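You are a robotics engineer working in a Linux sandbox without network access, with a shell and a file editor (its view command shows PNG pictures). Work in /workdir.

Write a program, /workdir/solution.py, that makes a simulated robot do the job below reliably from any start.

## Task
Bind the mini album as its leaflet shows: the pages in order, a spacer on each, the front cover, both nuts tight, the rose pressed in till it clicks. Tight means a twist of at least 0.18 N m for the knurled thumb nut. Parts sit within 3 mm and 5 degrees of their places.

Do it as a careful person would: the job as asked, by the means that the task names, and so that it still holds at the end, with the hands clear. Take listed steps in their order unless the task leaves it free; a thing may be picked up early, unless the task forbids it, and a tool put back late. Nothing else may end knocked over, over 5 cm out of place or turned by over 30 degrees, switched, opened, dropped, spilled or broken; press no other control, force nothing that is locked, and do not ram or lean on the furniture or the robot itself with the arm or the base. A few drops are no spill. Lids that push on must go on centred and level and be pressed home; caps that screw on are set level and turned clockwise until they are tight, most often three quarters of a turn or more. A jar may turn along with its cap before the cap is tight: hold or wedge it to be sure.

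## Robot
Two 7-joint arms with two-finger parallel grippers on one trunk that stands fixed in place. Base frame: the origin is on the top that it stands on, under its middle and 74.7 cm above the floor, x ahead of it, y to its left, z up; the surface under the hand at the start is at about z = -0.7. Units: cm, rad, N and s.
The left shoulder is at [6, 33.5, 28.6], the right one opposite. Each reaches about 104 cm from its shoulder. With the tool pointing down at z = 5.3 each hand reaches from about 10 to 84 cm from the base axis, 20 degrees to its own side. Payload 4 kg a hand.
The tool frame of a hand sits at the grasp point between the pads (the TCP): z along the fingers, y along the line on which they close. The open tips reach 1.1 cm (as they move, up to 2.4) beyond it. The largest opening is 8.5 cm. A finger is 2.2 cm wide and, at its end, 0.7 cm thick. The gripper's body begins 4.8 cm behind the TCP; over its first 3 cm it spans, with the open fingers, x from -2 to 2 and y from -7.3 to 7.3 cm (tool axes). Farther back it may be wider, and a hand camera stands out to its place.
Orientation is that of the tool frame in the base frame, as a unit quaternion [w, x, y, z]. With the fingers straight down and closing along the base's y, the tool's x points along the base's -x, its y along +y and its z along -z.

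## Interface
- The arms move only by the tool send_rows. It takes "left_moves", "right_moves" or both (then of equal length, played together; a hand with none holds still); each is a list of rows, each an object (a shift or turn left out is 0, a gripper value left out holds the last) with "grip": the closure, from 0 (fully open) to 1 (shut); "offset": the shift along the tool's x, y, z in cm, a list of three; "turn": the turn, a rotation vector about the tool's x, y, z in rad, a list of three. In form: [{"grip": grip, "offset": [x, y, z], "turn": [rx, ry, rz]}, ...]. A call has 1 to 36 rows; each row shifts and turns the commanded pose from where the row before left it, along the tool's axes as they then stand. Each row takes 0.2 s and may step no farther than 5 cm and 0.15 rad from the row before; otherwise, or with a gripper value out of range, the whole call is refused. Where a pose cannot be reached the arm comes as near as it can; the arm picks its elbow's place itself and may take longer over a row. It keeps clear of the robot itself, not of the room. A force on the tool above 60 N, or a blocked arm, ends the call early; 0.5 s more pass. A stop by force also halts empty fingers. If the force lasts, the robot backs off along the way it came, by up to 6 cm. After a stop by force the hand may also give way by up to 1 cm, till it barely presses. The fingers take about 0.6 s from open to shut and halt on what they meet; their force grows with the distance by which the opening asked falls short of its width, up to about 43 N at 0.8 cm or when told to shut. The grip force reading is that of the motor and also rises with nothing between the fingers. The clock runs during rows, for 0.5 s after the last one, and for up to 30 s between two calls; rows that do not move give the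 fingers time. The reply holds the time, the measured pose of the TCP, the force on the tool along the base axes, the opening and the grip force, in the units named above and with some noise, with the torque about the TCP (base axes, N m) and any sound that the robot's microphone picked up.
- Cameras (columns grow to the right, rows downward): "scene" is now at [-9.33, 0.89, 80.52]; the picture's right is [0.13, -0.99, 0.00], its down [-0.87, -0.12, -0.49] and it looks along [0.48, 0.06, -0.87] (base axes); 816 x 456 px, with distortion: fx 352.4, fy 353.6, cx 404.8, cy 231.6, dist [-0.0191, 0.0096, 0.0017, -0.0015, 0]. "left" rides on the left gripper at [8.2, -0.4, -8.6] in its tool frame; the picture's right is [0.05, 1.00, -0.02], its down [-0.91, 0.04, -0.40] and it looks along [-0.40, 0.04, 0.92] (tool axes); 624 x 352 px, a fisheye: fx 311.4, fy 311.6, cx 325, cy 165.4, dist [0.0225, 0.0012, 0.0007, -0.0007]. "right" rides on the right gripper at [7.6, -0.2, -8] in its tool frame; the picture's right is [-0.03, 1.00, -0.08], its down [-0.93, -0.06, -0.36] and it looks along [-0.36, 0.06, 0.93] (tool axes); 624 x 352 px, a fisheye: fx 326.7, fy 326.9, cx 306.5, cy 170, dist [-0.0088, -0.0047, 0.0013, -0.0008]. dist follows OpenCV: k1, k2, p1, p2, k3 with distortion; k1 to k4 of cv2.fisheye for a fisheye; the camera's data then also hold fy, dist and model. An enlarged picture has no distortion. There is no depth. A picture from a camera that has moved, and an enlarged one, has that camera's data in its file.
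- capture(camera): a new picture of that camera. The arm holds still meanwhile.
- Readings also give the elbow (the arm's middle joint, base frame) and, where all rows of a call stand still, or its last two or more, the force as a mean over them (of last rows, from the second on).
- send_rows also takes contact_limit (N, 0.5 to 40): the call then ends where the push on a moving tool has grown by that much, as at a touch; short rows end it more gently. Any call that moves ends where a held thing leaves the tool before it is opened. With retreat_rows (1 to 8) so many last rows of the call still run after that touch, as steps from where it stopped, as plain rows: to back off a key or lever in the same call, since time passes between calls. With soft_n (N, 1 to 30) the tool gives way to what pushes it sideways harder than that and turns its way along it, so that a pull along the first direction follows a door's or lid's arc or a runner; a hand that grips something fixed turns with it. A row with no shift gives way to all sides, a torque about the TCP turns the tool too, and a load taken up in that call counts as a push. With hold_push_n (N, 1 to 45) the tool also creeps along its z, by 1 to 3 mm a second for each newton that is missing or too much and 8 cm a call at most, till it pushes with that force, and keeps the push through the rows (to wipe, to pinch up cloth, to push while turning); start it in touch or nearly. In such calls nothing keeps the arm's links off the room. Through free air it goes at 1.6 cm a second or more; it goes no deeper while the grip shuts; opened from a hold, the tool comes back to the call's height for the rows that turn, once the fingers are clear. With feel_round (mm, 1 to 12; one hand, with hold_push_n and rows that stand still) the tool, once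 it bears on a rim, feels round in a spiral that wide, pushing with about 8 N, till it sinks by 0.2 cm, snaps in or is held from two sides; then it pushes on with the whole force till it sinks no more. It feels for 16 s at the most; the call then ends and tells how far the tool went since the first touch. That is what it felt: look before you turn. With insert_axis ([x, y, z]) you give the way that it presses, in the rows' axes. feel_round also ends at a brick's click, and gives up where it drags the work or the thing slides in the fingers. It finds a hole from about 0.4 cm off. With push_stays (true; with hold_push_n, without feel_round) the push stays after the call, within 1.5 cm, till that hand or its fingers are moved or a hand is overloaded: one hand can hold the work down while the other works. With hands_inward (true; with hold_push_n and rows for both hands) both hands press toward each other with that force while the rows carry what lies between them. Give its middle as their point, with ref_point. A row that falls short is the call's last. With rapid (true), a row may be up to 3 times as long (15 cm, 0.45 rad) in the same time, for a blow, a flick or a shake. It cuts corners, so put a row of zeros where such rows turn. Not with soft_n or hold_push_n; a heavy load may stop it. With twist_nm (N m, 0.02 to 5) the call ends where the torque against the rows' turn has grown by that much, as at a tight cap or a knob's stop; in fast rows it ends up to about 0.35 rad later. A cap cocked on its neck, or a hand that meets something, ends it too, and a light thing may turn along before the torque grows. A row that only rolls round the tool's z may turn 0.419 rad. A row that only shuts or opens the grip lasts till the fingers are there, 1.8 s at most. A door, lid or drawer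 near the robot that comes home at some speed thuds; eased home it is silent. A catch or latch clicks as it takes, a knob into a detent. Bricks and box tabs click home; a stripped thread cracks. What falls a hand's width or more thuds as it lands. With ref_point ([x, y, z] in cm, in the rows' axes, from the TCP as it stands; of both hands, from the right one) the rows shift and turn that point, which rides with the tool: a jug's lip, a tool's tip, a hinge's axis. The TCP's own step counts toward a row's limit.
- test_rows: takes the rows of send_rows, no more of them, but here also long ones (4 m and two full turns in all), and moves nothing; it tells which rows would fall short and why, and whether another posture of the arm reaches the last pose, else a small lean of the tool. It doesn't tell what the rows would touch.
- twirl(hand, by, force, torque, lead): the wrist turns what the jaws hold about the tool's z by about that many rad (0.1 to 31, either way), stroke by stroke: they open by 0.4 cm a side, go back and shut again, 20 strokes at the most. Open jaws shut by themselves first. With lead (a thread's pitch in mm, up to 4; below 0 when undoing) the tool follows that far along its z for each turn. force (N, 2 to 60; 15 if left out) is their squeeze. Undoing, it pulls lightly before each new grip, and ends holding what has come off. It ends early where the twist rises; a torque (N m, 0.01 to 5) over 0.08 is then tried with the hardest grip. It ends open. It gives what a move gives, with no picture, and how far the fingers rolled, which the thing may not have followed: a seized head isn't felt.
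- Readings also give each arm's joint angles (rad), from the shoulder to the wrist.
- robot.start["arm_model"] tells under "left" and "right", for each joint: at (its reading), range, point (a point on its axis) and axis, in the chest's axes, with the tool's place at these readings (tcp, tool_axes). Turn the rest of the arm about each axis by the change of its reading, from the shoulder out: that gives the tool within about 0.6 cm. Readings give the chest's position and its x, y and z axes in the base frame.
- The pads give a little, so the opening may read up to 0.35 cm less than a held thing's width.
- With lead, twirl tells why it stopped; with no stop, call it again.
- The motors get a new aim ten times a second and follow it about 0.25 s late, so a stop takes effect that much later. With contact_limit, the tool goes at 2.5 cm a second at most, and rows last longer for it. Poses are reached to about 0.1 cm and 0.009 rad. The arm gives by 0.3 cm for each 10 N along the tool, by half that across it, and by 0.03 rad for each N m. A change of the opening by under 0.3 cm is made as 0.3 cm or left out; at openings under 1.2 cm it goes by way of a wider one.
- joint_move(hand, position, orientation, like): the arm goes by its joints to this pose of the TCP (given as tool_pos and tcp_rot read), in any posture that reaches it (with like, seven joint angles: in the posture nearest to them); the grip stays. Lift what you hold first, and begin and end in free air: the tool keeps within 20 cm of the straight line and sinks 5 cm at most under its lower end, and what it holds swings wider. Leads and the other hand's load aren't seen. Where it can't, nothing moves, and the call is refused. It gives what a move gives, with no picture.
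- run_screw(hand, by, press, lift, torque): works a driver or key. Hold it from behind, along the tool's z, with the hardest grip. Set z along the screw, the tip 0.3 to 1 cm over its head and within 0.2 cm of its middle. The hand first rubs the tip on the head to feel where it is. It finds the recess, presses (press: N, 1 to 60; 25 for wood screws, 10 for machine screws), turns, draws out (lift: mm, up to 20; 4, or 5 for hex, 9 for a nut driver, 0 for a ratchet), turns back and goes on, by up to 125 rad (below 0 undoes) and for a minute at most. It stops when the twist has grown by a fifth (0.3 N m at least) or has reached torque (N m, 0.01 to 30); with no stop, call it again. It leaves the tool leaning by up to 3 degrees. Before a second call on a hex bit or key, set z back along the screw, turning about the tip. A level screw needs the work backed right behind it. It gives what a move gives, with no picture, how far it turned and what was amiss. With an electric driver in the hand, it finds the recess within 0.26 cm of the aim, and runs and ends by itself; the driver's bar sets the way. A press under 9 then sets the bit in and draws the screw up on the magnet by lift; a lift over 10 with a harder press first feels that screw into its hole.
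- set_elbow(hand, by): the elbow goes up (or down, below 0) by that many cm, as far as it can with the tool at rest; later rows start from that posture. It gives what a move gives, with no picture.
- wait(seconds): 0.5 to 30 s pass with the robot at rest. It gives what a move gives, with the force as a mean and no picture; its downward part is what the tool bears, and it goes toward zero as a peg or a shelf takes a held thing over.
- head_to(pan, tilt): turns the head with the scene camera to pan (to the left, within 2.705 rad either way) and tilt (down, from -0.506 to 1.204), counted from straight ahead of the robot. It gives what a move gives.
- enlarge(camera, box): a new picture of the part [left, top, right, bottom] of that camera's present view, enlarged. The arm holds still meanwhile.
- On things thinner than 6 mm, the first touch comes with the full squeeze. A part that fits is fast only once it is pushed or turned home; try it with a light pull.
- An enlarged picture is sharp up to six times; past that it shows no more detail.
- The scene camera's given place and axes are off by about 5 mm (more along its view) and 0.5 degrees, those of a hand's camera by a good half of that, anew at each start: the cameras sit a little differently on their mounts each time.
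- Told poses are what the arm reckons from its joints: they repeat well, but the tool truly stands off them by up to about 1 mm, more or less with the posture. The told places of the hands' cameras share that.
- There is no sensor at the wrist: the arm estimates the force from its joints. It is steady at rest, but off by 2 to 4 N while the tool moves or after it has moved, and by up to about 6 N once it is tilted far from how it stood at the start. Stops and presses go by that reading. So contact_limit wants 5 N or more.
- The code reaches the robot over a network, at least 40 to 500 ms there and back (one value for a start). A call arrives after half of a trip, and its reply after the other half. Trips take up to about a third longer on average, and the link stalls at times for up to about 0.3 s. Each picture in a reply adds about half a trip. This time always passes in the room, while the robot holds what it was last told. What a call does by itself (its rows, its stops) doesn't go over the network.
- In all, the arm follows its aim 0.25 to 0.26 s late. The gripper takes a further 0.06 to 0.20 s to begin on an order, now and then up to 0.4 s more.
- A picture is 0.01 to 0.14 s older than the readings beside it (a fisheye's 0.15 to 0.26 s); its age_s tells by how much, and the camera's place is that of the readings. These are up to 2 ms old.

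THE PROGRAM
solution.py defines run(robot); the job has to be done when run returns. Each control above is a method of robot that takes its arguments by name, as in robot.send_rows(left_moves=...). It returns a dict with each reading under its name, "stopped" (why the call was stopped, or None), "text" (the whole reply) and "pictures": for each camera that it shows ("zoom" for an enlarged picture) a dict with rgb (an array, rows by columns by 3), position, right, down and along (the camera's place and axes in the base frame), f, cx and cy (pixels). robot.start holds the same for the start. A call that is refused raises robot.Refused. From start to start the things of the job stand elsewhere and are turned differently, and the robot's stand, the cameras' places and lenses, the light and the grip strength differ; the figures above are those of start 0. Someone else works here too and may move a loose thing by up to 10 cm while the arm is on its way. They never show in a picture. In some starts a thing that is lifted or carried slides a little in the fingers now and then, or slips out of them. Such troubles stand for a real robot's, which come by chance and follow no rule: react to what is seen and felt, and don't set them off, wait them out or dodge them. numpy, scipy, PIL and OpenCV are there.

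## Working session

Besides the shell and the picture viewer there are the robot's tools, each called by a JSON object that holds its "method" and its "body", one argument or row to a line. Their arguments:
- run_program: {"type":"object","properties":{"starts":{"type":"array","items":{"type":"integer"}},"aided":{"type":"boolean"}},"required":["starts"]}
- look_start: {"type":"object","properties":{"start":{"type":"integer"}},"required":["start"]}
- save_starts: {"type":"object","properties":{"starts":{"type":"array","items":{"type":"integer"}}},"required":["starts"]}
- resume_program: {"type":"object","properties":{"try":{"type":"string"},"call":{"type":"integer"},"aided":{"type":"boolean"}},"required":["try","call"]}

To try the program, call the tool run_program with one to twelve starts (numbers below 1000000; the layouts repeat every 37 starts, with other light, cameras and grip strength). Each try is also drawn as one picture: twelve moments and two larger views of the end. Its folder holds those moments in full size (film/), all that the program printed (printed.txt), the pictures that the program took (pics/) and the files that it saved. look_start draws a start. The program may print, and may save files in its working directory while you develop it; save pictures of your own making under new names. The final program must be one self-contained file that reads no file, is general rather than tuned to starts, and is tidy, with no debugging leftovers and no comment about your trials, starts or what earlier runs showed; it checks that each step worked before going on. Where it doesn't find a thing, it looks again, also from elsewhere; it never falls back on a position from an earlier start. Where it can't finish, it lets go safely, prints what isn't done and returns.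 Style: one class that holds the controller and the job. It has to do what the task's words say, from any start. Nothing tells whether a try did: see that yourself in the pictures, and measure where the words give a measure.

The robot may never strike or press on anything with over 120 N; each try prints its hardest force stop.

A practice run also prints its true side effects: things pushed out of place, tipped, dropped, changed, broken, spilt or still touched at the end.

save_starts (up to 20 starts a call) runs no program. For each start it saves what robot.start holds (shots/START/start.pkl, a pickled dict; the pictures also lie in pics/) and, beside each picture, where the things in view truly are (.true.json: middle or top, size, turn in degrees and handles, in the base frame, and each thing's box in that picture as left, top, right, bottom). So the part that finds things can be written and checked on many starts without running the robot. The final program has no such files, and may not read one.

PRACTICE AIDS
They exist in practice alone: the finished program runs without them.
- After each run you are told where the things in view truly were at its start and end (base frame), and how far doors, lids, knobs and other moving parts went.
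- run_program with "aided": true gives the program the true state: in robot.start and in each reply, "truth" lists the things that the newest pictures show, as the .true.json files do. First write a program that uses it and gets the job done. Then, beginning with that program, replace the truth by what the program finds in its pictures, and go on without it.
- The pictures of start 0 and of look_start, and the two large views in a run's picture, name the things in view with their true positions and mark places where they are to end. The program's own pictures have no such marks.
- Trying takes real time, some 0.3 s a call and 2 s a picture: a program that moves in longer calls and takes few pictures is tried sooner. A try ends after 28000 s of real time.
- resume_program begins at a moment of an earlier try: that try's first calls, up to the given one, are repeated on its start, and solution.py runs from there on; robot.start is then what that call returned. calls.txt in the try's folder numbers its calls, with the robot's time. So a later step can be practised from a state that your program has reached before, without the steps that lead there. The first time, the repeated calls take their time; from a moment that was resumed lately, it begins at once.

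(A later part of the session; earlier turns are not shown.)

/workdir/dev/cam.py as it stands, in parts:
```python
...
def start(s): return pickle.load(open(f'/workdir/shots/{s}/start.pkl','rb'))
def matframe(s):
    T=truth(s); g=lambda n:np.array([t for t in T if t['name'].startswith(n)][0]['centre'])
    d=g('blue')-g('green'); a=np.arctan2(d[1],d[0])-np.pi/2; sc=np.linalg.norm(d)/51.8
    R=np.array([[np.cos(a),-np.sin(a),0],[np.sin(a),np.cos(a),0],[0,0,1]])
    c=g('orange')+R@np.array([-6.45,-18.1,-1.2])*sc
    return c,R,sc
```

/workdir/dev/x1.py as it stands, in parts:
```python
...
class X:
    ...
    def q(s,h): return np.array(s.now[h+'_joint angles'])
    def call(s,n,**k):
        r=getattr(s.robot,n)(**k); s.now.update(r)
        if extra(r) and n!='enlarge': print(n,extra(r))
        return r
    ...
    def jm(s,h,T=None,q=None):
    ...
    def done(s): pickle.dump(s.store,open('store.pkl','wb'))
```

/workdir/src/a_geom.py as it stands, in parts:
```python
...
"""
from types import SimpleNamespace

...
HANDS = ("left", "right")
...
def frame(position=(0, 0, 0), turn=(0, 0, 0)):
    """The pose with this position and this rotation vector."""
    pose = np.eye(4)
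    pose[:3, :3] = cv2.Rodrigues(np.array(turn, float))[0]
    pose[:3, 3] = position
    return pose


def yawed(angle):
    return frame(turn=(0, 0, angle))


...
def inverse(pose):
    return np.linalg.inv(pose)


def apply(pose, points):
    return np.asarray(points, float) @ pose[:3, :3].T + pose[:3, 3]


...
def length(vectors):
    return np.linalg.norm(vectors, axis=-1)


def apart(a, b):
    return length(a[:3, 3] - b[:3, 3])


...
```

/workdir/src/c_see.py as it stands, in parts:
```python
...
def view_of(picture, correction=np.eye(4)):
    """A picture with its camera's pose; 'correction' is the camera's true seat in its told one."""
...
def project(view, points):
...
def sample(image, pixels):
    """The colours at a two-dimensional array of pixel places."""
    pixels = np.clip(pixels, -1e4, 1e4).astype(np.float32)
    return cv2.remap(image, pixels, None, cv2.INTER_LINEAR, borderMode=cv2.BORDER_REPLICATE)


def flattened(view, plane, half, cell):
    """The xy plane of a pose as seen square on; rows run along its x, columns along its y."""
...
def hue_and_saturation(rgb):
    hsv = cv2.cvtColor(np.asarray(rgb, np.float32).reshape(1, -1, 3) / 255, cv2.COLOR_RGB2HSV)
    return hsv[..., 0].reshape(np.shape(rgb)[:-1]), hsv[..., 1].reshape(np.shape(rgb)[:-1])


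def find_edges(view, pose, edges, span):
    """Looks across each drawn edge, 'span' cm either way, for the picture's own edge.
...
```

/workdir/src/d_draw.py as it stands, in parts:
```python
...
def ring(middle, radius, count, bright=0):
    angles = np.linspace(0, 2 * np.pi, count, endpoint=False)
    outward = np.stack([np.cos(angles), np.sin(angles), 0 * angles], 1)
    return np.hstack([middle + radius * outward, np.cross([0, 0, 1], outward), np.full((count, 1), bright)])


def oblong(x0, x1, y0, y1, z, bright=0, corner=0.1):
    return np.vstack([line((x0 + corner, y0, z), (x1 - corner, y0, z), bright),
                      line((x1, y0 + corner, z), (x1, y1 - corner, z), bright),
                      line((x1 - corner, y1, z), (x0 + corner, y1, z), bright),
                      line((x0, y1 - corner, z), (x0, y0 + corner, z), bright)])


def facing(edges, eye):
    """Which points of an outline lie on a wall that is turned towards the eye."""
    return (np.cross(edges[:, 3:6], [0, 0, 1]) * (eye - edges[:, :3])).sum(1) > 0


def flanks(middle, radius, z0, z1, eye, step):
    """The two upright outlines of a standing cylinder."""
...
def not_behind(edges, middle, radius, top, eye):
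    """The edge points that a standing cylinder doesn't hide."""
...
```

View /workdir/dev/a.png

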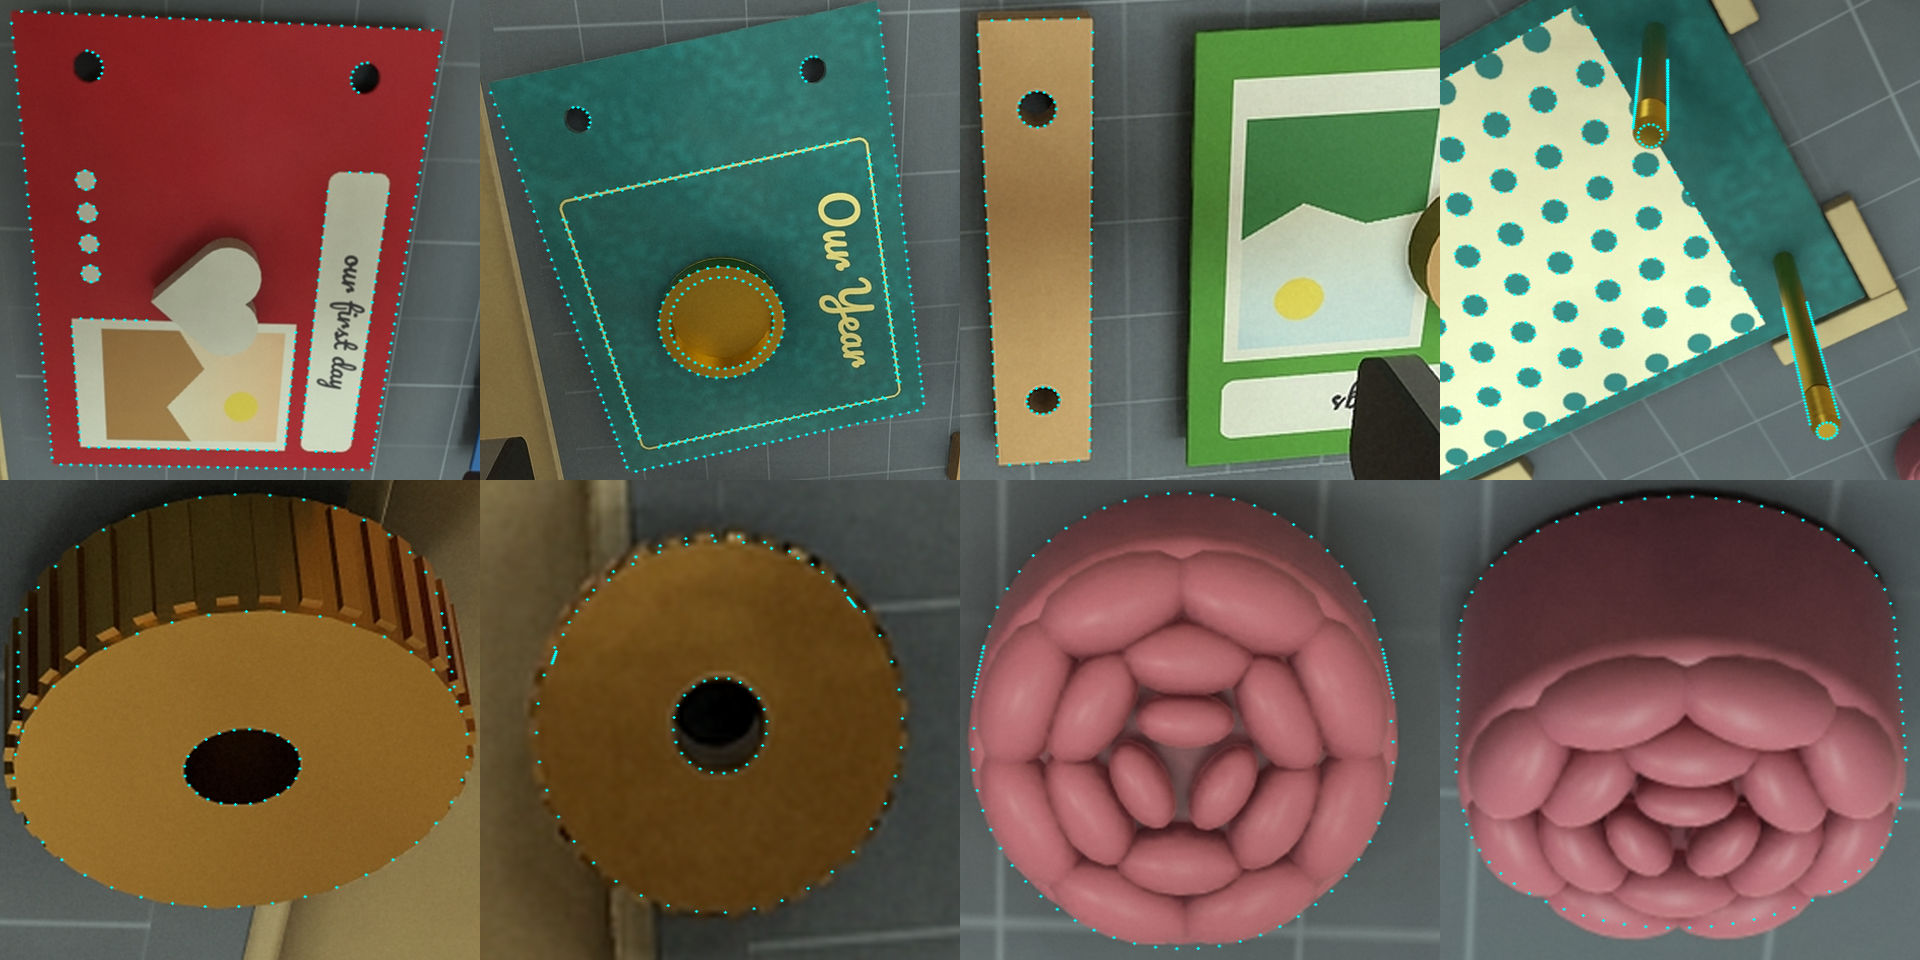

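```bash
cd /workdir; cat >> src/d_draw.py <<'E'
# The drawings have their origin on the part's top face, midway between the holes; x runs along
# the spine and y from the fore edge to the spine. One measured scale applies to all of them.
HOLES = np.array([[-3.234, 0, 0], [3.234, 0, 0]])
POST_HEIGHT = 6.32
ORNAMENT = np.array([-0.28, -5.55, 0])
BEZEL = np.array([-0.74, -6.48, 0])
BEZEL_HEIGHT = 0.82


def draw_card(half_spine, fore_edge, back_edge, eye):
    outline = oblong(-half_spine, half_spine, fore_edge, back_edge, 0)
    holes = np.vstack([ring(hole, 0.345, 16) for hole in HOLES])
    return np.vstack([outline[~facing(outline, eye)], holes[facing(holes, eye)]])


def draw_page(eye):
    printed = [oblong(2.636, 4.176, -10.779, -2.218, 0, 1, 0.35), oblong(-4.009, 2.161, -10.777, -6.479, 0, 1),
               *(ring((-3.424, -2.651 - 0.832 * i, 0), 0.235, 8, 1) for i in range(4))]
    return not_behind(np.vstack([draw_card(4.885, -11.456, 1.101, eye), *printed]), ORNAMENT, 1.8, 0.8, eye)


def draw_cover(eye):
    border = [oblong(-4.46, 4.445, -10.955, -2.035, 0, 1, 0.4), oblong(-4.38, 4.365, -10.875, -2.115, 0, -1, 0.4)]
    rims = [ring(BEZEL + (0, 0, BEZEL_HEIGHT), radius, 30) for radius in (1.523, 1.847)]
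    return np.vstack([draw_card(5.162, -11.715, 1.369, eye), *border, *rims])


def draw_spacer(eye):
    return np.vstack([oblong(-4.887, 4.887, -1.011, 1.011, 0), *(ring(hole, 0.347, 16, -1) for hole in HOLES)])


def draw_nut(eye):
    foot = ring((0, 0, -0.8), 1.24, 32)
    return np.vstack([ring((0, 0, 0), 1.2, 48), ring((0, 0, 0), 0.308, 24, -1), foot[facing(foot, eye)]])


def draw_rose(eye):
    foot, petals = ring((0, 0, -1.38), 1.48, 60), ring((0, 0, 0), 1.43, 60)
    return np.vstack([foot[facing(foot, eye)], petals[~facing(petals, eye)],
                      flanks(np.zeros(2), 1.48, -1.38, -0.15, eye, 0.15)])


def draw_posts(eye):
    return np.vstack([edges for hole in HOLES
                      for edges in (ring(hole + (0, 0, POST_HEIGHT), 0.185, 16, 1),
                                    flanks(hole, 0.275, POST_HEIGHT - 1.1, POST_HEIGHT - 0.25, eye, 0.1))])


def draw_back(eye):
    dots = [ring((-3.164 + 1.251 * row, -10.453 + 1.251 * (column + row % 2 / 2), 0), 0.302, 8, -1)
            for row in range(6) for column in range(8 - row % 2)]
    paper = np.vstack([oblong(-4.64, 4.64, -11.214, -1.198, 0, 1), *dots])
    for hole in HOLES:
        paper = not_behind(paper, hole, 0.4, POST_HEIGHT, eye)
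    return np.vstack([paper, draw_posts(eye), oblong(-5.162, 5.162, -11.715, 1.369, 0)])


def part_kind(draw, middle, half, thickness=0.0, grip=(0, 0, 0), width=0.0, symmetry=1, swatches=()):
    """'half' spans its top face about 'middle'; the fingertips go to 'grip', where it is 'width'
    wide; 'symmetry' is how many turns look alike (0: all); its colour shows at 'swatches'."""
    return SimpleNamespace(draw=draw, middle=np.array(middle, float), half=np.array(half), thickness=thickness,
                           grip=np.array(grip, float), width=width, symmetry=symmetry,
                           swatches=np.array([(x, y, 0) for x, y, *_ in swatches]))


SPINE_STRIP = [(x, y) for x in np.linspace(-2.2, 2.2, 5) for y in (0.3, -0.5, -1.3)]
PAGE = part_kind(draw_page, (0, -5.18, 0), (4.89, 6.28), 0.185, ORNAMENT + (0, 0, 0.13), 3.1, 1, SPINE_STRIP)
COVER = part_kind(draw_cover, (0, -5.18, 0), (5.16, 6.54), 0.32, BEZEL + (0, 0, 0.13), 3.7, 1, SPINE_STRIP)
SPACER = part_kind(draw_spacer, (0, 0, 0), (4.89, 1.01), 0.79, (0, 0, -0.64), 2.02, 2,
                   [(x, y) for x in (-4.2, -2.2, -1.6, 1.6, 2.2, 4.2) for y in (-0.4, 0.4)])
NUT = part_kind(draw_nut, (0, 0, 0), (1.24, 1.24), 1.11, (0, 0, -0.8), 2.4, 0, ring((0, 0, 0), 0.75, 10))
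ROSE = part_kind(draw_rose, (0, 0, 0), (1.48, 1.48), 1.38, (0, 0, -0.7), 2.96, 0, ring((0, 0, 0), 0.9, 10))
BACK = part_kind(draw_back, (0, -5.18, 0), (5.16, 6.54), 0.3, swatches=SPINE_STRIP[::3] + SPINE_STRIP[1::3])
POSTS = part_kind(draw_posts, (0, 0, POST_HEIGHT), (3.6, 0.4))

# Each thing's kind, and its colour: hue and leeway in degrees, least saturation.
THINGS = {"red page": (PAGE, 352, 18, 0.4), "orange page": (PAGE, 28, 18, 0.4), "green page": (PAGE, 105, 40, 0.3),
          "blue page": (PAGE, 210, 30, 0.3), "purple page": (PAGE, 282, 40, 0.2),
          "front cover": (COVER, 170, 45, 0.1), "back cover": (BACK, 170, 45, 0.1),
          "spacer": (SPACER, 30, 25, 0.15), "nut": (NUT, 42, 30, 0.3), "rose": (ROSE, 345, 30, 0.2)}
PAGES = [name for name, (kind, *_) in THINGS.items() if kind is PAGE]


E
cat > src/e_find.py <<'E'
# ---------------------------------------------------------------- finding parts

def visible_edges(view, kind, pose, scale, hidden=None):
    edges = kind.draw(apply(inverse(pose), view.pose[:3, 3]) / scale)
    edges[:, :3] *= scale
    return edges if hidden is None else edges[~hidden(apply(pose, edges[:, :3]))]


def has_colour(view, name, pose, scale):
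    kind, wanted, leeway, least = THINGS[name]
    colours = sample(view.rgb, project(view, apply(pose, scale * kind.swatches))[None])[0]
    hue, saturation = hue_and_saturation(colours)
    return np.mean((np.abs((hue - wanted + 180) % 360 - 180) < leeway) & (saturation > least)) > 0.45


def match(view, kind, guess, scale, reach, swing):
    """Poses in the guess's plane, within 'reach' and 'swing' of it, at which the drawing lies
    on edges of the picture; the likeliest first."""
    cell = 0.08 if kind.symmetry == 0 else 0.14
    plane = guess @ frame(scale * kind.middle)
    margin = scale * length(kind.half) + 1
    flat = np.log(flattened(view, plane, np.add(reach, margin), cell) + 30)
    slopes = cv2.Sobel(flat, -1, 0, 1, scale=1 / 8) + 1j * cv2.Sobel(flat, -1, 1, 0, scale=1 / 8)
    field = (slopes ** 2).sum(2) / ((np.abs(slopes) ** 2).sum(2) + 0.08 ** 2)
    field = cv2.GaussianBlur(np.dstack([field.real, field.imag]), (0, 0), 1.0)
    size = int(margin / cell)
    step = 0.3 / length(kind.half)
    swing = min(swing, np.pi / kind.symmetry) if kind.symmetry else 0
    eye = apply(inverse(plane), view.pose[:3, 3])
    best = best_yaw = -1
    for yaw in step * np.arange(-round(swing / step), round(swing / step) + 1):
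        local = yawed(yaw) @ frame(-scale * kind.middle)
        edges = visible_edges(view, kind, plane @ local, scale)
        ends = apply(local, np.stack([edges[:, :3], edges[:, :3] + 0.01 * edges[:, 3:6]]))
        ends = eye[:2] + (ends[..., :2] - eye[:2]) * eye[2] / (eye[2] - ends[..., 2:])
        double = 2 * np.arctan2(*(ends[1] - ends[0]).T[::-1])
        cells = np.clip(np.round(ends[0] / cell).astype(int), -size, size) + size
        stencil = np.zeros((2 * size + 1, 2 * size + 1, 2), np.float32)
        np.add.at(stencil, tuple(cells.T), -np.stack([np.cos(double), np.sin(double)], 1) / len(edges))
        score = cv2.matchTemplate(field, stencil, cv2.TM_CCORR)
        best_yaw = np.where(score > best, yaw, best_yaw)
        best = np.maximum(score, best)
    peaks = np.argwhere((best == cv2.dilate(best, np.ones((11, 11)))) & (best > 0.15))
    for peak in sorted(peaks, key=lambda place: -best[tuple(place)]):
        shift = (peak - (np.array(best.shape) - 1) / 2) * cell
        yield plane @ frame((*shift, 0), (0, 0, best_yaw[tuple(peak)])) @ frame(-scale * kind.middle)


def fit(view, kind, pose, scale, play, spans=(0.3, 0.2, 0.1, 0.05), hidden=None):
    """Moves the drawing onto the picture's edges. 'play' is how far it may be off: sideways, in
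    height, in tilt and in yaw. Gives the pose and the share of the drawing that was found."""
    weights = 1 / np.array(play)[[0, 0, 1, 2, 2, 3]]
    middle = scale * kind.middle

    def moved(change):
        return pose @ frame(middle + change[:3], change[3:]) @ frame(-middle)

    def misses(change):
        return ((project(view, apply(moved(change), edges[:, :3])) - pixels) * across).sum(1)

    def cost(change):
        ratio = misses(change) * (strength > 0) / slack
        return np.concatenate([np.sign(ratio) * np.sqrt(np.log1p(ratio ** 2)), weights * change])

    change = np.zeros(6)
    for span in spans:
        edges = visible_edges(view, kind, moved(change), scale, hidden)
        if len(edges) < 12:
            return pose, 0.0
        pixels, across, strength = find_edges(view, moved(change), edges, span)
        slack = max(0.6, 0.3 * span * view.focal[0] / apart(view.pose, pose @ frame(middle)))
        change = least_squares(cost, change, method="lm", max_nfev=150).x
    return moved(change), np.mean((strength > 0) & (np.abs(misses(change)) < 1.5 * slack))


def find(view, name, guess, scale, reach, swing, play, hidden=None, most=1, least=0.5):
    """Where the picture shows things of that name near the guess; the surest first."""
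    kind = THINGS[name][0]
    likely = (pose for pose in match(view, kind, guess, scale, reach, swing) if has_colour(view, name, pose, scale))
    fits = [fit(view, kind, pose, scale, play, hidden=hidden) for pose in islice(likely, 2 * most + 1)]
    found = []
    for pose, share in sorted(fits, key=lambda pair: -pair[1]):
        if share >= least and all(apart(pose, other) > 1.8 for other in found):
            found.append(pose)
    return found[:most]


E
sed -i 's/^from types import SimpleNamespace/from itertools import islice\nfrom types import SimpleNamespace/' src/a_geom.py
cat src/[a-e]_*.py dev/x1.py > solution.py; cat >> solution.py <<'E'
def run(robot):
    x=X(robot)
    for h in HANDS:
        x.jm(h,q=np.array([0.2,0,0,1.25,0,1.7,np.clip(x.q(h)[6],-2.5,2.5)]))
    v=view_of(robot.start['pictures']['scene'])
    def z(name,P):
        uv=project(v,P); lo=np.maximum(uv.min(0),0); hi=np.minimum(uv.max(0),[816,456])
        r=x.call('enlarge',camera='scene',box=[int(a) for a in (*lo,*hi)]); x.store.append((name,'scene',r['pictures']['zoom'],None))
    M=x.mat@frame((-1.85,0,0))
    for y in (-30,0,30): z('tile',apply(M,[(a,y+b,0) for a in(-14,16) for b in(-22,22)]))
    z('leaf',apply(M,[(a,b,c) for a,c in((18,-1),(27,28)) for b in(0,48)]))
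    x.done()
E
```

```text
(no output)
```

```bash
cd /workdir; cat > dev/lib.py <<'E'
import sys,time,glob; sys.path.insert(0,'/workdir/dev')
from cam import truth,start,pickle,matframe
exec(''.join(open(f).read() for f in sorted(glob.glob('/workdir/src/[a-z]_*.py'))))
np.set_printoptions(precision=3,suppress=True,linewidth=170)
def true_album(s):
    c,R,sc=matframe(s%37); M=frame(c); M[:3,:3]=R; return M@frame((-1.85*sc,0,0.3)),sc
def tile(ims,cols):
    H=max(i.shape[0] for i in ims);W=max(i.shape[1] for i in ims); M=np.zeros((-(-len(ims)//cols)*H,cols*W,3),np.uint8)
    for k,i in enumerate(ims): M[k//cols*H:k//cols*H+i.shape[0],k%cols*W:k%cols*W+i.shape[1]]=np.clip(i,0,255)
    cv2.imwrite('/workdir/dev/a.png',M[:,:,::-1])
E
cat > dev/l1.py <<'E'
exec(open('/workdir/dev/lib.py').read())
ims=[]
for s in range(37):
    A,sc=true_album(s); v=view_of(start(s)['pictures']['scene'])
    P=A@frame((18.3,22,-1),(0,-np.pi/2+0.3,0))@frame((15,0,0))
    ims.append(flattened(v,P,(16,27),0.18)[::-1,::-1])
tile(ims[1:],6)
E
python3 dev/l1.py
```

```text
(no output)
```

View /workdir/dev/a.png

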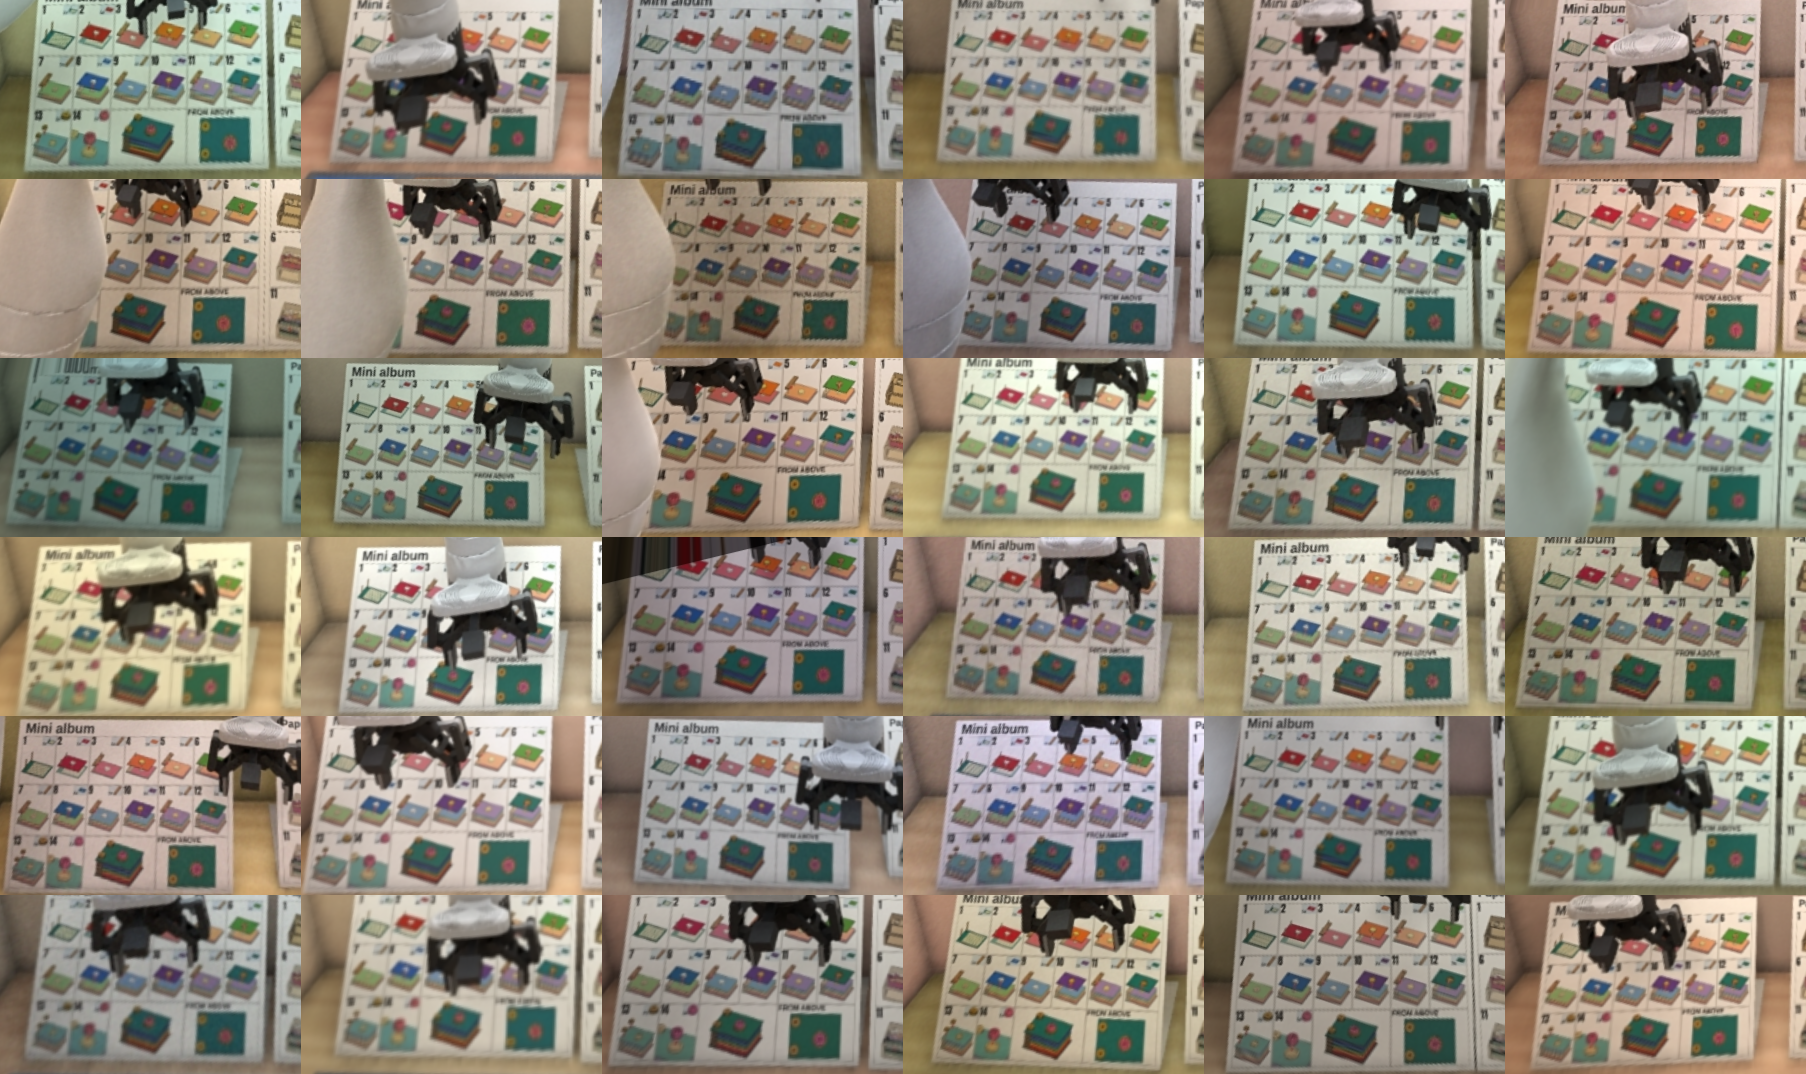

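```bash
cd /workdir && ls -la . src dev runs && cat src/a_geom.py src/b_arm.py src/c_see.py
```

```text
.:
total 60
drwxr-xr-x  8 agent agent  4096 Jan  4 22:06 .
drwxr-xr-x 22 root  root   4096 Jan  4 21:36 ..
drwxr-xr-x  2 agent agent  4096 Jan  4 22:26 dev
drwxr-xr-x  2 agent agent  4096 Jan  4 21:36 pics
drwxr-xr-x  7 agent agent  4096 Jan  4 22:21 runs
drwxr-xr-x 48 agent agent  4096 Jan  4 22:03 shots
-rw-r--r--  1 agent agent 25845 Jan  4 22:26 solution.py
drwxr-xr-x  2 agent agent  4096 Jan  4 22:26 src
drwxr-xr-x  3 agent agent  4096 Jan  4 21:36 start0

dev:
total 9036
drwxr-xr-x 2 agent agent    4096 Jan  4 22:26 .
drwxr-xr-x 8 agent agent    4096 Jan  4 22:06 ..
-rw-r--r-- 1 agent agent     278 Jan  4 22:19 C0.pkl
-rw-r--r-- 1 agent agent     278 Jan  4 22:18 C0r.pkl
-rw-r--r-- 1 agent agent     278 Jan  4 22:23 CL.pkl
-rw-r--r-- 1 agent agent     278 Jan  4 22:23 CR.pkl
-rw-r--r-- 1 agent agent 3271003 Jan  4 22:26 a.png
-rw-r--r-- 1 agent agent 1834470 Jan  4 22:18 b.png
-rw-r--r-- 1 agent agent    1609 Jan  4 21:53 base.py
-rw-r--r-- 1 agent agent    2176 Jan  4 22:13 c1.py
-rw-r--r-- 1 agent agent    1332 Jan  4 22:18 c2.py
-rw-r--r-- 1 agent agent     519 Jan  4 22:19 c3.py
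-rw-r--r-- 1 agent agent    2153 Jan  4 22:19 c4.py
-rw-r--r-- 1 agent agent    2517 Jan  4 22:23 c5.py
-rw-r--r-- 1 agent agent    1320 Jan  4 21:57 cam.py
-rw-r--r-- 1 agent agent    6098 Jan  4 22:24 dims.py
-rw-r--r-- 1 agent agent     818 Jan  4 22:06 k1.py
-rw-r--r-- 1 agent agent     267 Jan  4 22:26 l1.py
-rw-r--r-- 1 agent agent     652 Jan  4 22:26 lib.py
-rw-r--r-- 1 agent agent 4034587 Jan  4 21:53 m.png
-rw-r--r-- 1 agent agent     455 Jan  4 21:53 m.py
-rw-r--r-- 1 agent agent     570 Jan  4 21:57 mont.py
-rw-r--r-- 1 agent agent    1061 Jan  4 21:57 o.py
-rw-r--r-- 1 agent agent     789 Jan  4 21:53 t.py
-rw-r--r-- 1 agent agent     832 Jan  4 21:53 t2.py
-rw-r--r-- 1 agent agent     315 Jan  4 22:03 t3.py
-rw-r--r-- 1 agent agent    1009 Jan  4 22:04 t4.py
-rw-r--r-- 1 agent agent    2841 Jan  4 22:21 x1.py

runs:
total 28
drwxr-xr-x 7 agent agent 4096 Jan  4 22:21 .
drwxr-xr-x 8 agent agent 4096 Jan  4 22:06 ..
drwxr-xr-x 4 agent agent 4096 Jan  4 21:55 003_start0
drwxr-xr-x 4 agent agent 4096 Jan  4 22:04 005_start0
drwxr-xr-x 4 agent agent 4096 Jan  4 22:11 006_start0
drwxr-xr-x 4 agent agent 4096 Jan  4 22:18 007_start0
drwxr-xr-x 4 agent agent 4096 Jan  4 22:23 008_start0

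src:
total 40
drwxr-xr-x 2 agent agent 4096 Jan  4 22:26 .
drwxr-xr-x 8 agent agent 4096 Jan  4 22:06 ..
-rw-r--r-- 1 agent agent 1758 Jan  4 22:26 a_geom.py
-rw-r--r-- 1 agent agent 5117 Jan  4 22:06 b_arm.py
-rw-r--r-- 1 agent agent 4021 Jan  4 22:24 c_see.py
-rw-r--r-- 1 agent agent 6851 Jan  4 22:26 d_draw.py
-rw-r--r-- 1 agent agent 4630 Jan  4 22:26 e_find.py
"""Binds the mini album: pages and spacers on the posts, front cover, two nuts, the rose.

Units are cm, rad, N and s. Poses are 4x4 matrices in the robot's base frame.
"""
from itertools import islice
from types import SimpleNamespace

import cv2
import numpy as np
from scipy.optimize import least_squares
from scipy.spatial.transform import Rotation

HANDS = ("left", "right")


# ---------------------------------------------------------------- poses

def frame(position=(0, 0, 0), turn=(0, 0, 0)):
    """The pose with this position and this rotation vector."""
    pose = np.eye(4)
    pose[:3, :3] = cv2.Rodrigues(np.array(turn, float))[0]
    pose[:3, 3] = position
    return pose


def yawed(angle):
    return frame(turn=(0, 0, angle))


def raised(pose, height):
    return frame((0, 0, height)) @ pose


def inverse(pose):
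    return np.linalg.inv(pose)


def apply(pose, points):
    return np.asarray(points, float) @ pose[:3, :3].T + pose[:3, 3]


def turn_of(pose):
    return Rotation.from_matrix(pose[:3, :3]).as_rotvec()


def yaw_of(pose):
    return np.arctan2(pose[1, 0] - pose[0, 1], pose[0, 0] + pose[1, 1])


def tilt_of(pose):
    return np.arccos(np.clip(pose[2, 2], -1, 1))


def length(vectors):
    return np.linalg.norm(vectors, axis=-1)


def apart(a, b):
    return length(a[:3, 3] - b[:3, 3])


def wrapped(angle):
    return (angle + np.pi) % (2 * np.pi) - np.pi


def hand_pose(tips, side, lean=0.0):
    """The tool pointing down with its fingertips at a point, its camera towards the azimuth
    'side', and leaning away from that side about the line on which the fingers close."""
    return (frame(tips, (0, 0, side)) @ frame(turn=(0, -lean, 0)) @ frame(turn=(np.pi, 0, 0))
            @ frame((0, 0, -FINGERTIP)))


# ---------------------------------------------------------------- the arms

FINGERTIP = 2.38        # how far the nearly shut fingertips reach beyond the TCP
FINGER_HALF_WIDTH = 1.1
FULL_OPENING = 8.5
WRIST = 30.95           # from the wrist joint to the TCP
HAND_BALLS = np.array([[0, 0, -23, 4.8], [0, 0, -15, 5.0], [5, 0, -16, 4.5], [0, 0, -9, 4.3],
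                       [8, 0, -9, 3.3], [0, 3.5, -4.5, 2.8], [0, -3.5, -4.5, 2.8]])
BALL_RADII = np.concatenate([[6.0, 6.0, 6.5, 5.5, 5.0, 5.5], HAND_BALLS[:, 3]])
TRUNK_BALLS = np.array([[-2, 0, z, 7.0] for z in range(5, 90, 10)])


def arm_chain(model, chest):
    """The arm's joints as screws in the base frame."""
    axes = np.array(model["axis"]) @ chest[:3, :3].T
    axes /= length(axes)[:, None]
    cross = np.array([np.cross(np.eye(3), axis) for axis in axes])
    tool = frame(model["tcp"])
    tool[:3, :3] = np.array(model["tool_axes"]).T
    return SimpleNamespace(at=np.array(model["at"]), range=np.array(model["range"]), cross=cross,
                           points=apply(chest, model["point"]), tool=chest @ tool,
                           sense=np.sign(axes[0, 2]))


def forward(chain, joints):
    """For rows of joint angles: the tool's poses and the middles of the balls that cover the arm."""
    angles = np.atleast_2d(joints) - chain.at
    moved = np.tile(np.eye(4), (len(angles), 1, 1))
    points = []
    for point, cross, angle in zip(chain.points, chain.cross, angles.T[:, :, None, None]):
        points.append(moved[:, :3, :3] @ point + moved[:, :3, 3])
        step = np.tile(np.eye(4), (len(angles), 1, 1))
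        step[:, :3, :3] += np.sin(angle) * cross + (1 - np.cos(angle)) * (cross @ cross)
        step[:, :3, 3] = point - step[:, :3, :3] @ point
        moved = moved @ step
    tools = moved @ chain.tool
    shoulder, elbow, wrist = points[1], points[3], points[5]
    links = ([shoulder + share * (elbow - shoulder) for share in (0.5, 0.75, 1)]
             + [elbow + share * (wrist - elbow) for share in (0.35, 0.7, 1)])
    hand = HAND_BALLS[:, :3] @ tools[:, :3, :3].transpose(0, 2, 1) + tools[:, None, :3, 3]
    return tools, np.concatenate([np.stack(links, 1), hand], 1)


def joint_room(chain, joints):
    return np.minimum(joints - chain.range[:, 0], chain.range[:, 1] - joints)


def first_guesses(chain, pose):
    """Two rough elbow-up postures for a pose, with the last joint wound either way."""
    shoulder, elbow, wrist = chain.points[[1, 3, 5]]
    upper, fore = length(elbow - shoulder), length(wrist - elbow)
    reach = pose[:3, 3] - WRIST * pose[:3, 2] - shoulder
    span = np.clip(length(reach), 25, upper + fore - 1)
    azimuth = np.arctan2(reach[1], reach[0])
    bend = np.arccos((span ** 2 - upper ** 2 - fore ** 2) / (2 * upper * fore))
    stoop = (np.arctan2(length(reach[:2]), reach[2])
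             - np.arctan2(fore * np.sin(bend), upper + fore * np.cos(bend)))
    pitch = np.arctan2(pose[:2, 2] @ [np.cos(azimuth), np.sin(azimuth)], pose[2, 2]) % (2 * np.pi)
    roll = chain.sense * wrapped(np.arctan2(pose[1, 0], pose[0, 0]) - azimuth)
    guesses = []
    for wound in (roll, roll - np.copysign(2 * np.pi, roll)):
        last = np.clip(wound, -2.7, 2.7)
        spill = np.clip(wound - last, -0.8, 0.8)
        guesses.append([chain.sense * azimuth - spill, stoop, -spill, bend, spill / 2,
                        pitch - stoop - bend, last])
    return guesses


def solve_postures(chain, poses, seeds, clearance, rounds=30):
    """Joint angles for each pose that keep off the joints' ends and the surroundings.

    Gives the angles and how strained each posture is: infinite where it can't be taken."""
    poses, seeds = np.array(poses), np.array(seeds, float)
    wanted_room = np.array([0.4, 0.3, 0.4, 0.05, 0.4, 0.15, 0.4])
    nudges = np.vstack([np.zeros(7), 1e-4 * np.eye(7)])

    def misfit(joints, targets):
        tools, balls = forward(chain, joints)
        turn = 0.5 * np.cross(tools[:, :3, :3], targets[:, :3, :3], axis=1).sum(2)
        gaps = clearance(balls)
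        return np.hstack([10 * (tools[:, :3, 3] - targets[:, :3, 3]), 300 * turn,
                          8 * np.maximum(0, wanted_room - joint_room(chain, joints)),
                          0.6 * np.maximum(0, 4 - gaps), 0.5 * joints[:, [2, 4]]]), tools, gaps

    joints = seeds.copy()
    for _ in range(rounds):
        errors = misfit((joints[:, None] + nudges).reshape(-1, 7), np.repeat(poses, 8, 0))[0]
        errors = errors.reshape(len(joints), 8, -1)
        slopes = (errors[:, 1:] - errors[:, :1]) / 1e-4
        step = np.linalg.solve(slopes @ slopes.transpose(0, 2, 1) + 4 * np.eye(7),
                               slopes @ errors[:, 0, :, None])[..., 0]
        joints -= step / np.maximum(1, np.abs(step).max(1, keepdims=True) / 0.3)
    errors, tools, gaps = misfit(joints, poses)
    sound = ((np.abs(tools - poses)[:, :3, 3].max(1) < 0.15)
             & (np.abs(tools - poses)[:, :3, :3].max((1, 2)) < 0.02)
             & (joint_room(chain, joints).min(1) > 0.03) & (gaps.min(1) > 0.5))
    return joints, np.where(sound, (errors[:, 6:] ** 2).sum(1), np.inf)


# ---------------------------------------------------------------- pictures

def view_of(picture, correction=np.eye(4)):
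    """A picture with its camera's pose; 'correction' is the camera's true seat in its told one."""
    pose = frame(picture["position"])
    pose[:3, :3] = np.array([picture["right"], picture["down"], picture["along"]]).T
    return SimpleNamespace(rgb=picture["rgb"].astype(np.float32), told=pose, pose=pose @ correction,
                           focal=np.array([picture["f"], picture.get("fy", picture["f"])]),
                           centre=np.array([picture["cx"], picture["cy"]]),
                           model=picture.get("model"), dist=picture.get("dist"))


def project(view, points):
    x, y, z = np.moveaxis(apply(inverse(view.pose), points), -1, 0)
    if view.model == "fisheye":
        radius = np.hypot(x, y) + 1e-9
        angle = np.arctan2(radius, z)
        gain = angle * np.polyval([*view.dist[::-1], 1], angle ** 2) / radius
        u, v = x * gain, y * gain
    else:
        u, v = x / np.maximum(z, 0.1), y / np.maximum(z, 0.1)
    if view.model == "radial":
        k1, k2, p1, p2, k3 = view.dist
        r2 = np.minimum(u * u + v * v, 4)
        gain = np.polyval([k3, k2, k1, 1], r2)
        u, v = (u * gain + 2 * p1 * u * v + p2 * (r2 + 2 * u * u),
                v * gain + 2 * p2 * u * v + p1 * (r2 + 2 * v * v))
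    return np.stack([u, v], -1) * view.focal + view.centre


def in_picture(view, pixels):
    return ((pixels > 2) & (pixels < np.array(view.rgb.shape[1::-1]) - 3)).all(-1)


def sample(image, pixels):
    """The colours at a two-dimensional array of pixel places."""
    pixels = np.clip(pixels, -1e4, 1e4).astype(np.float32)
    return cv2.remap(image, pixels, None, cv2.INTER_LINEAR, borderMode=cv2.BORDER_REPLICATE)


def flattened(view, plane, half, cell):
    """The xy plane of a pose as seen square on; rows run along its x, columns along its y."""
    counts = np.ceil(np.broadcast_to(half, 2) / cell).astype(int)
    grid = np.mgrid[-counts[0]:counts[0] + 1, -counts[1]:counts[1] + 1, :1][..., 0] * cell
    pixels_a_cell = cell * view.focal[0] / apart(view.pose, plane)
    smooth = cv2.GaussianBlur(view.rgb, (0, 0), max(0.5, 0.4 * pixels_a_cell))
    return sample(smooth, project(view, apply(plane, np.moveaxis(grid, 0, -1))))


def hue_and_saturation(rgb):
    hsv = cv2.cvtColor(np.asarray(rgb, np.float32).reshape(1, -1, 3) / 255, cv2.COLOR_RGB2HSV)
    return hsv[..., 0].reshape(np.shape(rgb)[:-1]), hsv[..., 1].reshape(np.shape(rgb)[:-1])


def find_edges(view, pose, edges, span):
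    """Looks across each drawn edge, 'span' cm either way, for the picture's own edge.

    Gives its pixel, the direction across it, and its strength (0 where there is none)."""
    points = apply(pose, edges[:, :3])
    pixels = project(view, points)
    along = project(view, apply(pose, edges[:, :3] + 0.01 * edges[:, 3:6])) - pixels
    across = along[:, ::-1] * [1, -1] / (length(along)[:, None] + 1e-12)
    reach = max(2.5, span * view.focal[0] / np.median(length(points - view.pose[:3, 3])))
    offsets = np.arange(-np.ceil(reach) - 1.5, np.ceil(reach) + 1.6, 0.5)
    profiles = sample(cv2.GaussianBlur(view.rgb, (0, 0), 0.8),
                      pixels[:, None] + offsets[:, None] * across[:, None])
    slopes = (profiles[:, 2:] - profiles[:, :-2]) / (profiles.mean((1, 2), keepdims=True) + 30)
    offsets = offsets[1:-1]
    strength = length(slopes) * (slopes.sum(2) * edges[:, 6:] >= 0)
    before, here, after = strength[:, :-2], strength[:, 1:-1], strength[:, 2:]
    peaks = (here >= before) & (here > after) & (here > 0.025)
    best = np.argmax(peaks * np.sqrt(here) * np.exp(-(offsets[1:-1] / reach) ** 2), 1)
    before, here, after, peak = (a[np.arange(len(best)), best] for a in (before, here, after, peaks))
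    offset = offsets[best + 1] + peak * 0.25 * (after - before) / (np.abs(2 * here - before - after) + 1e-9)
    return pixels + offset[:, None] * across, across, here * peak * in_picture(view, pixels)
```

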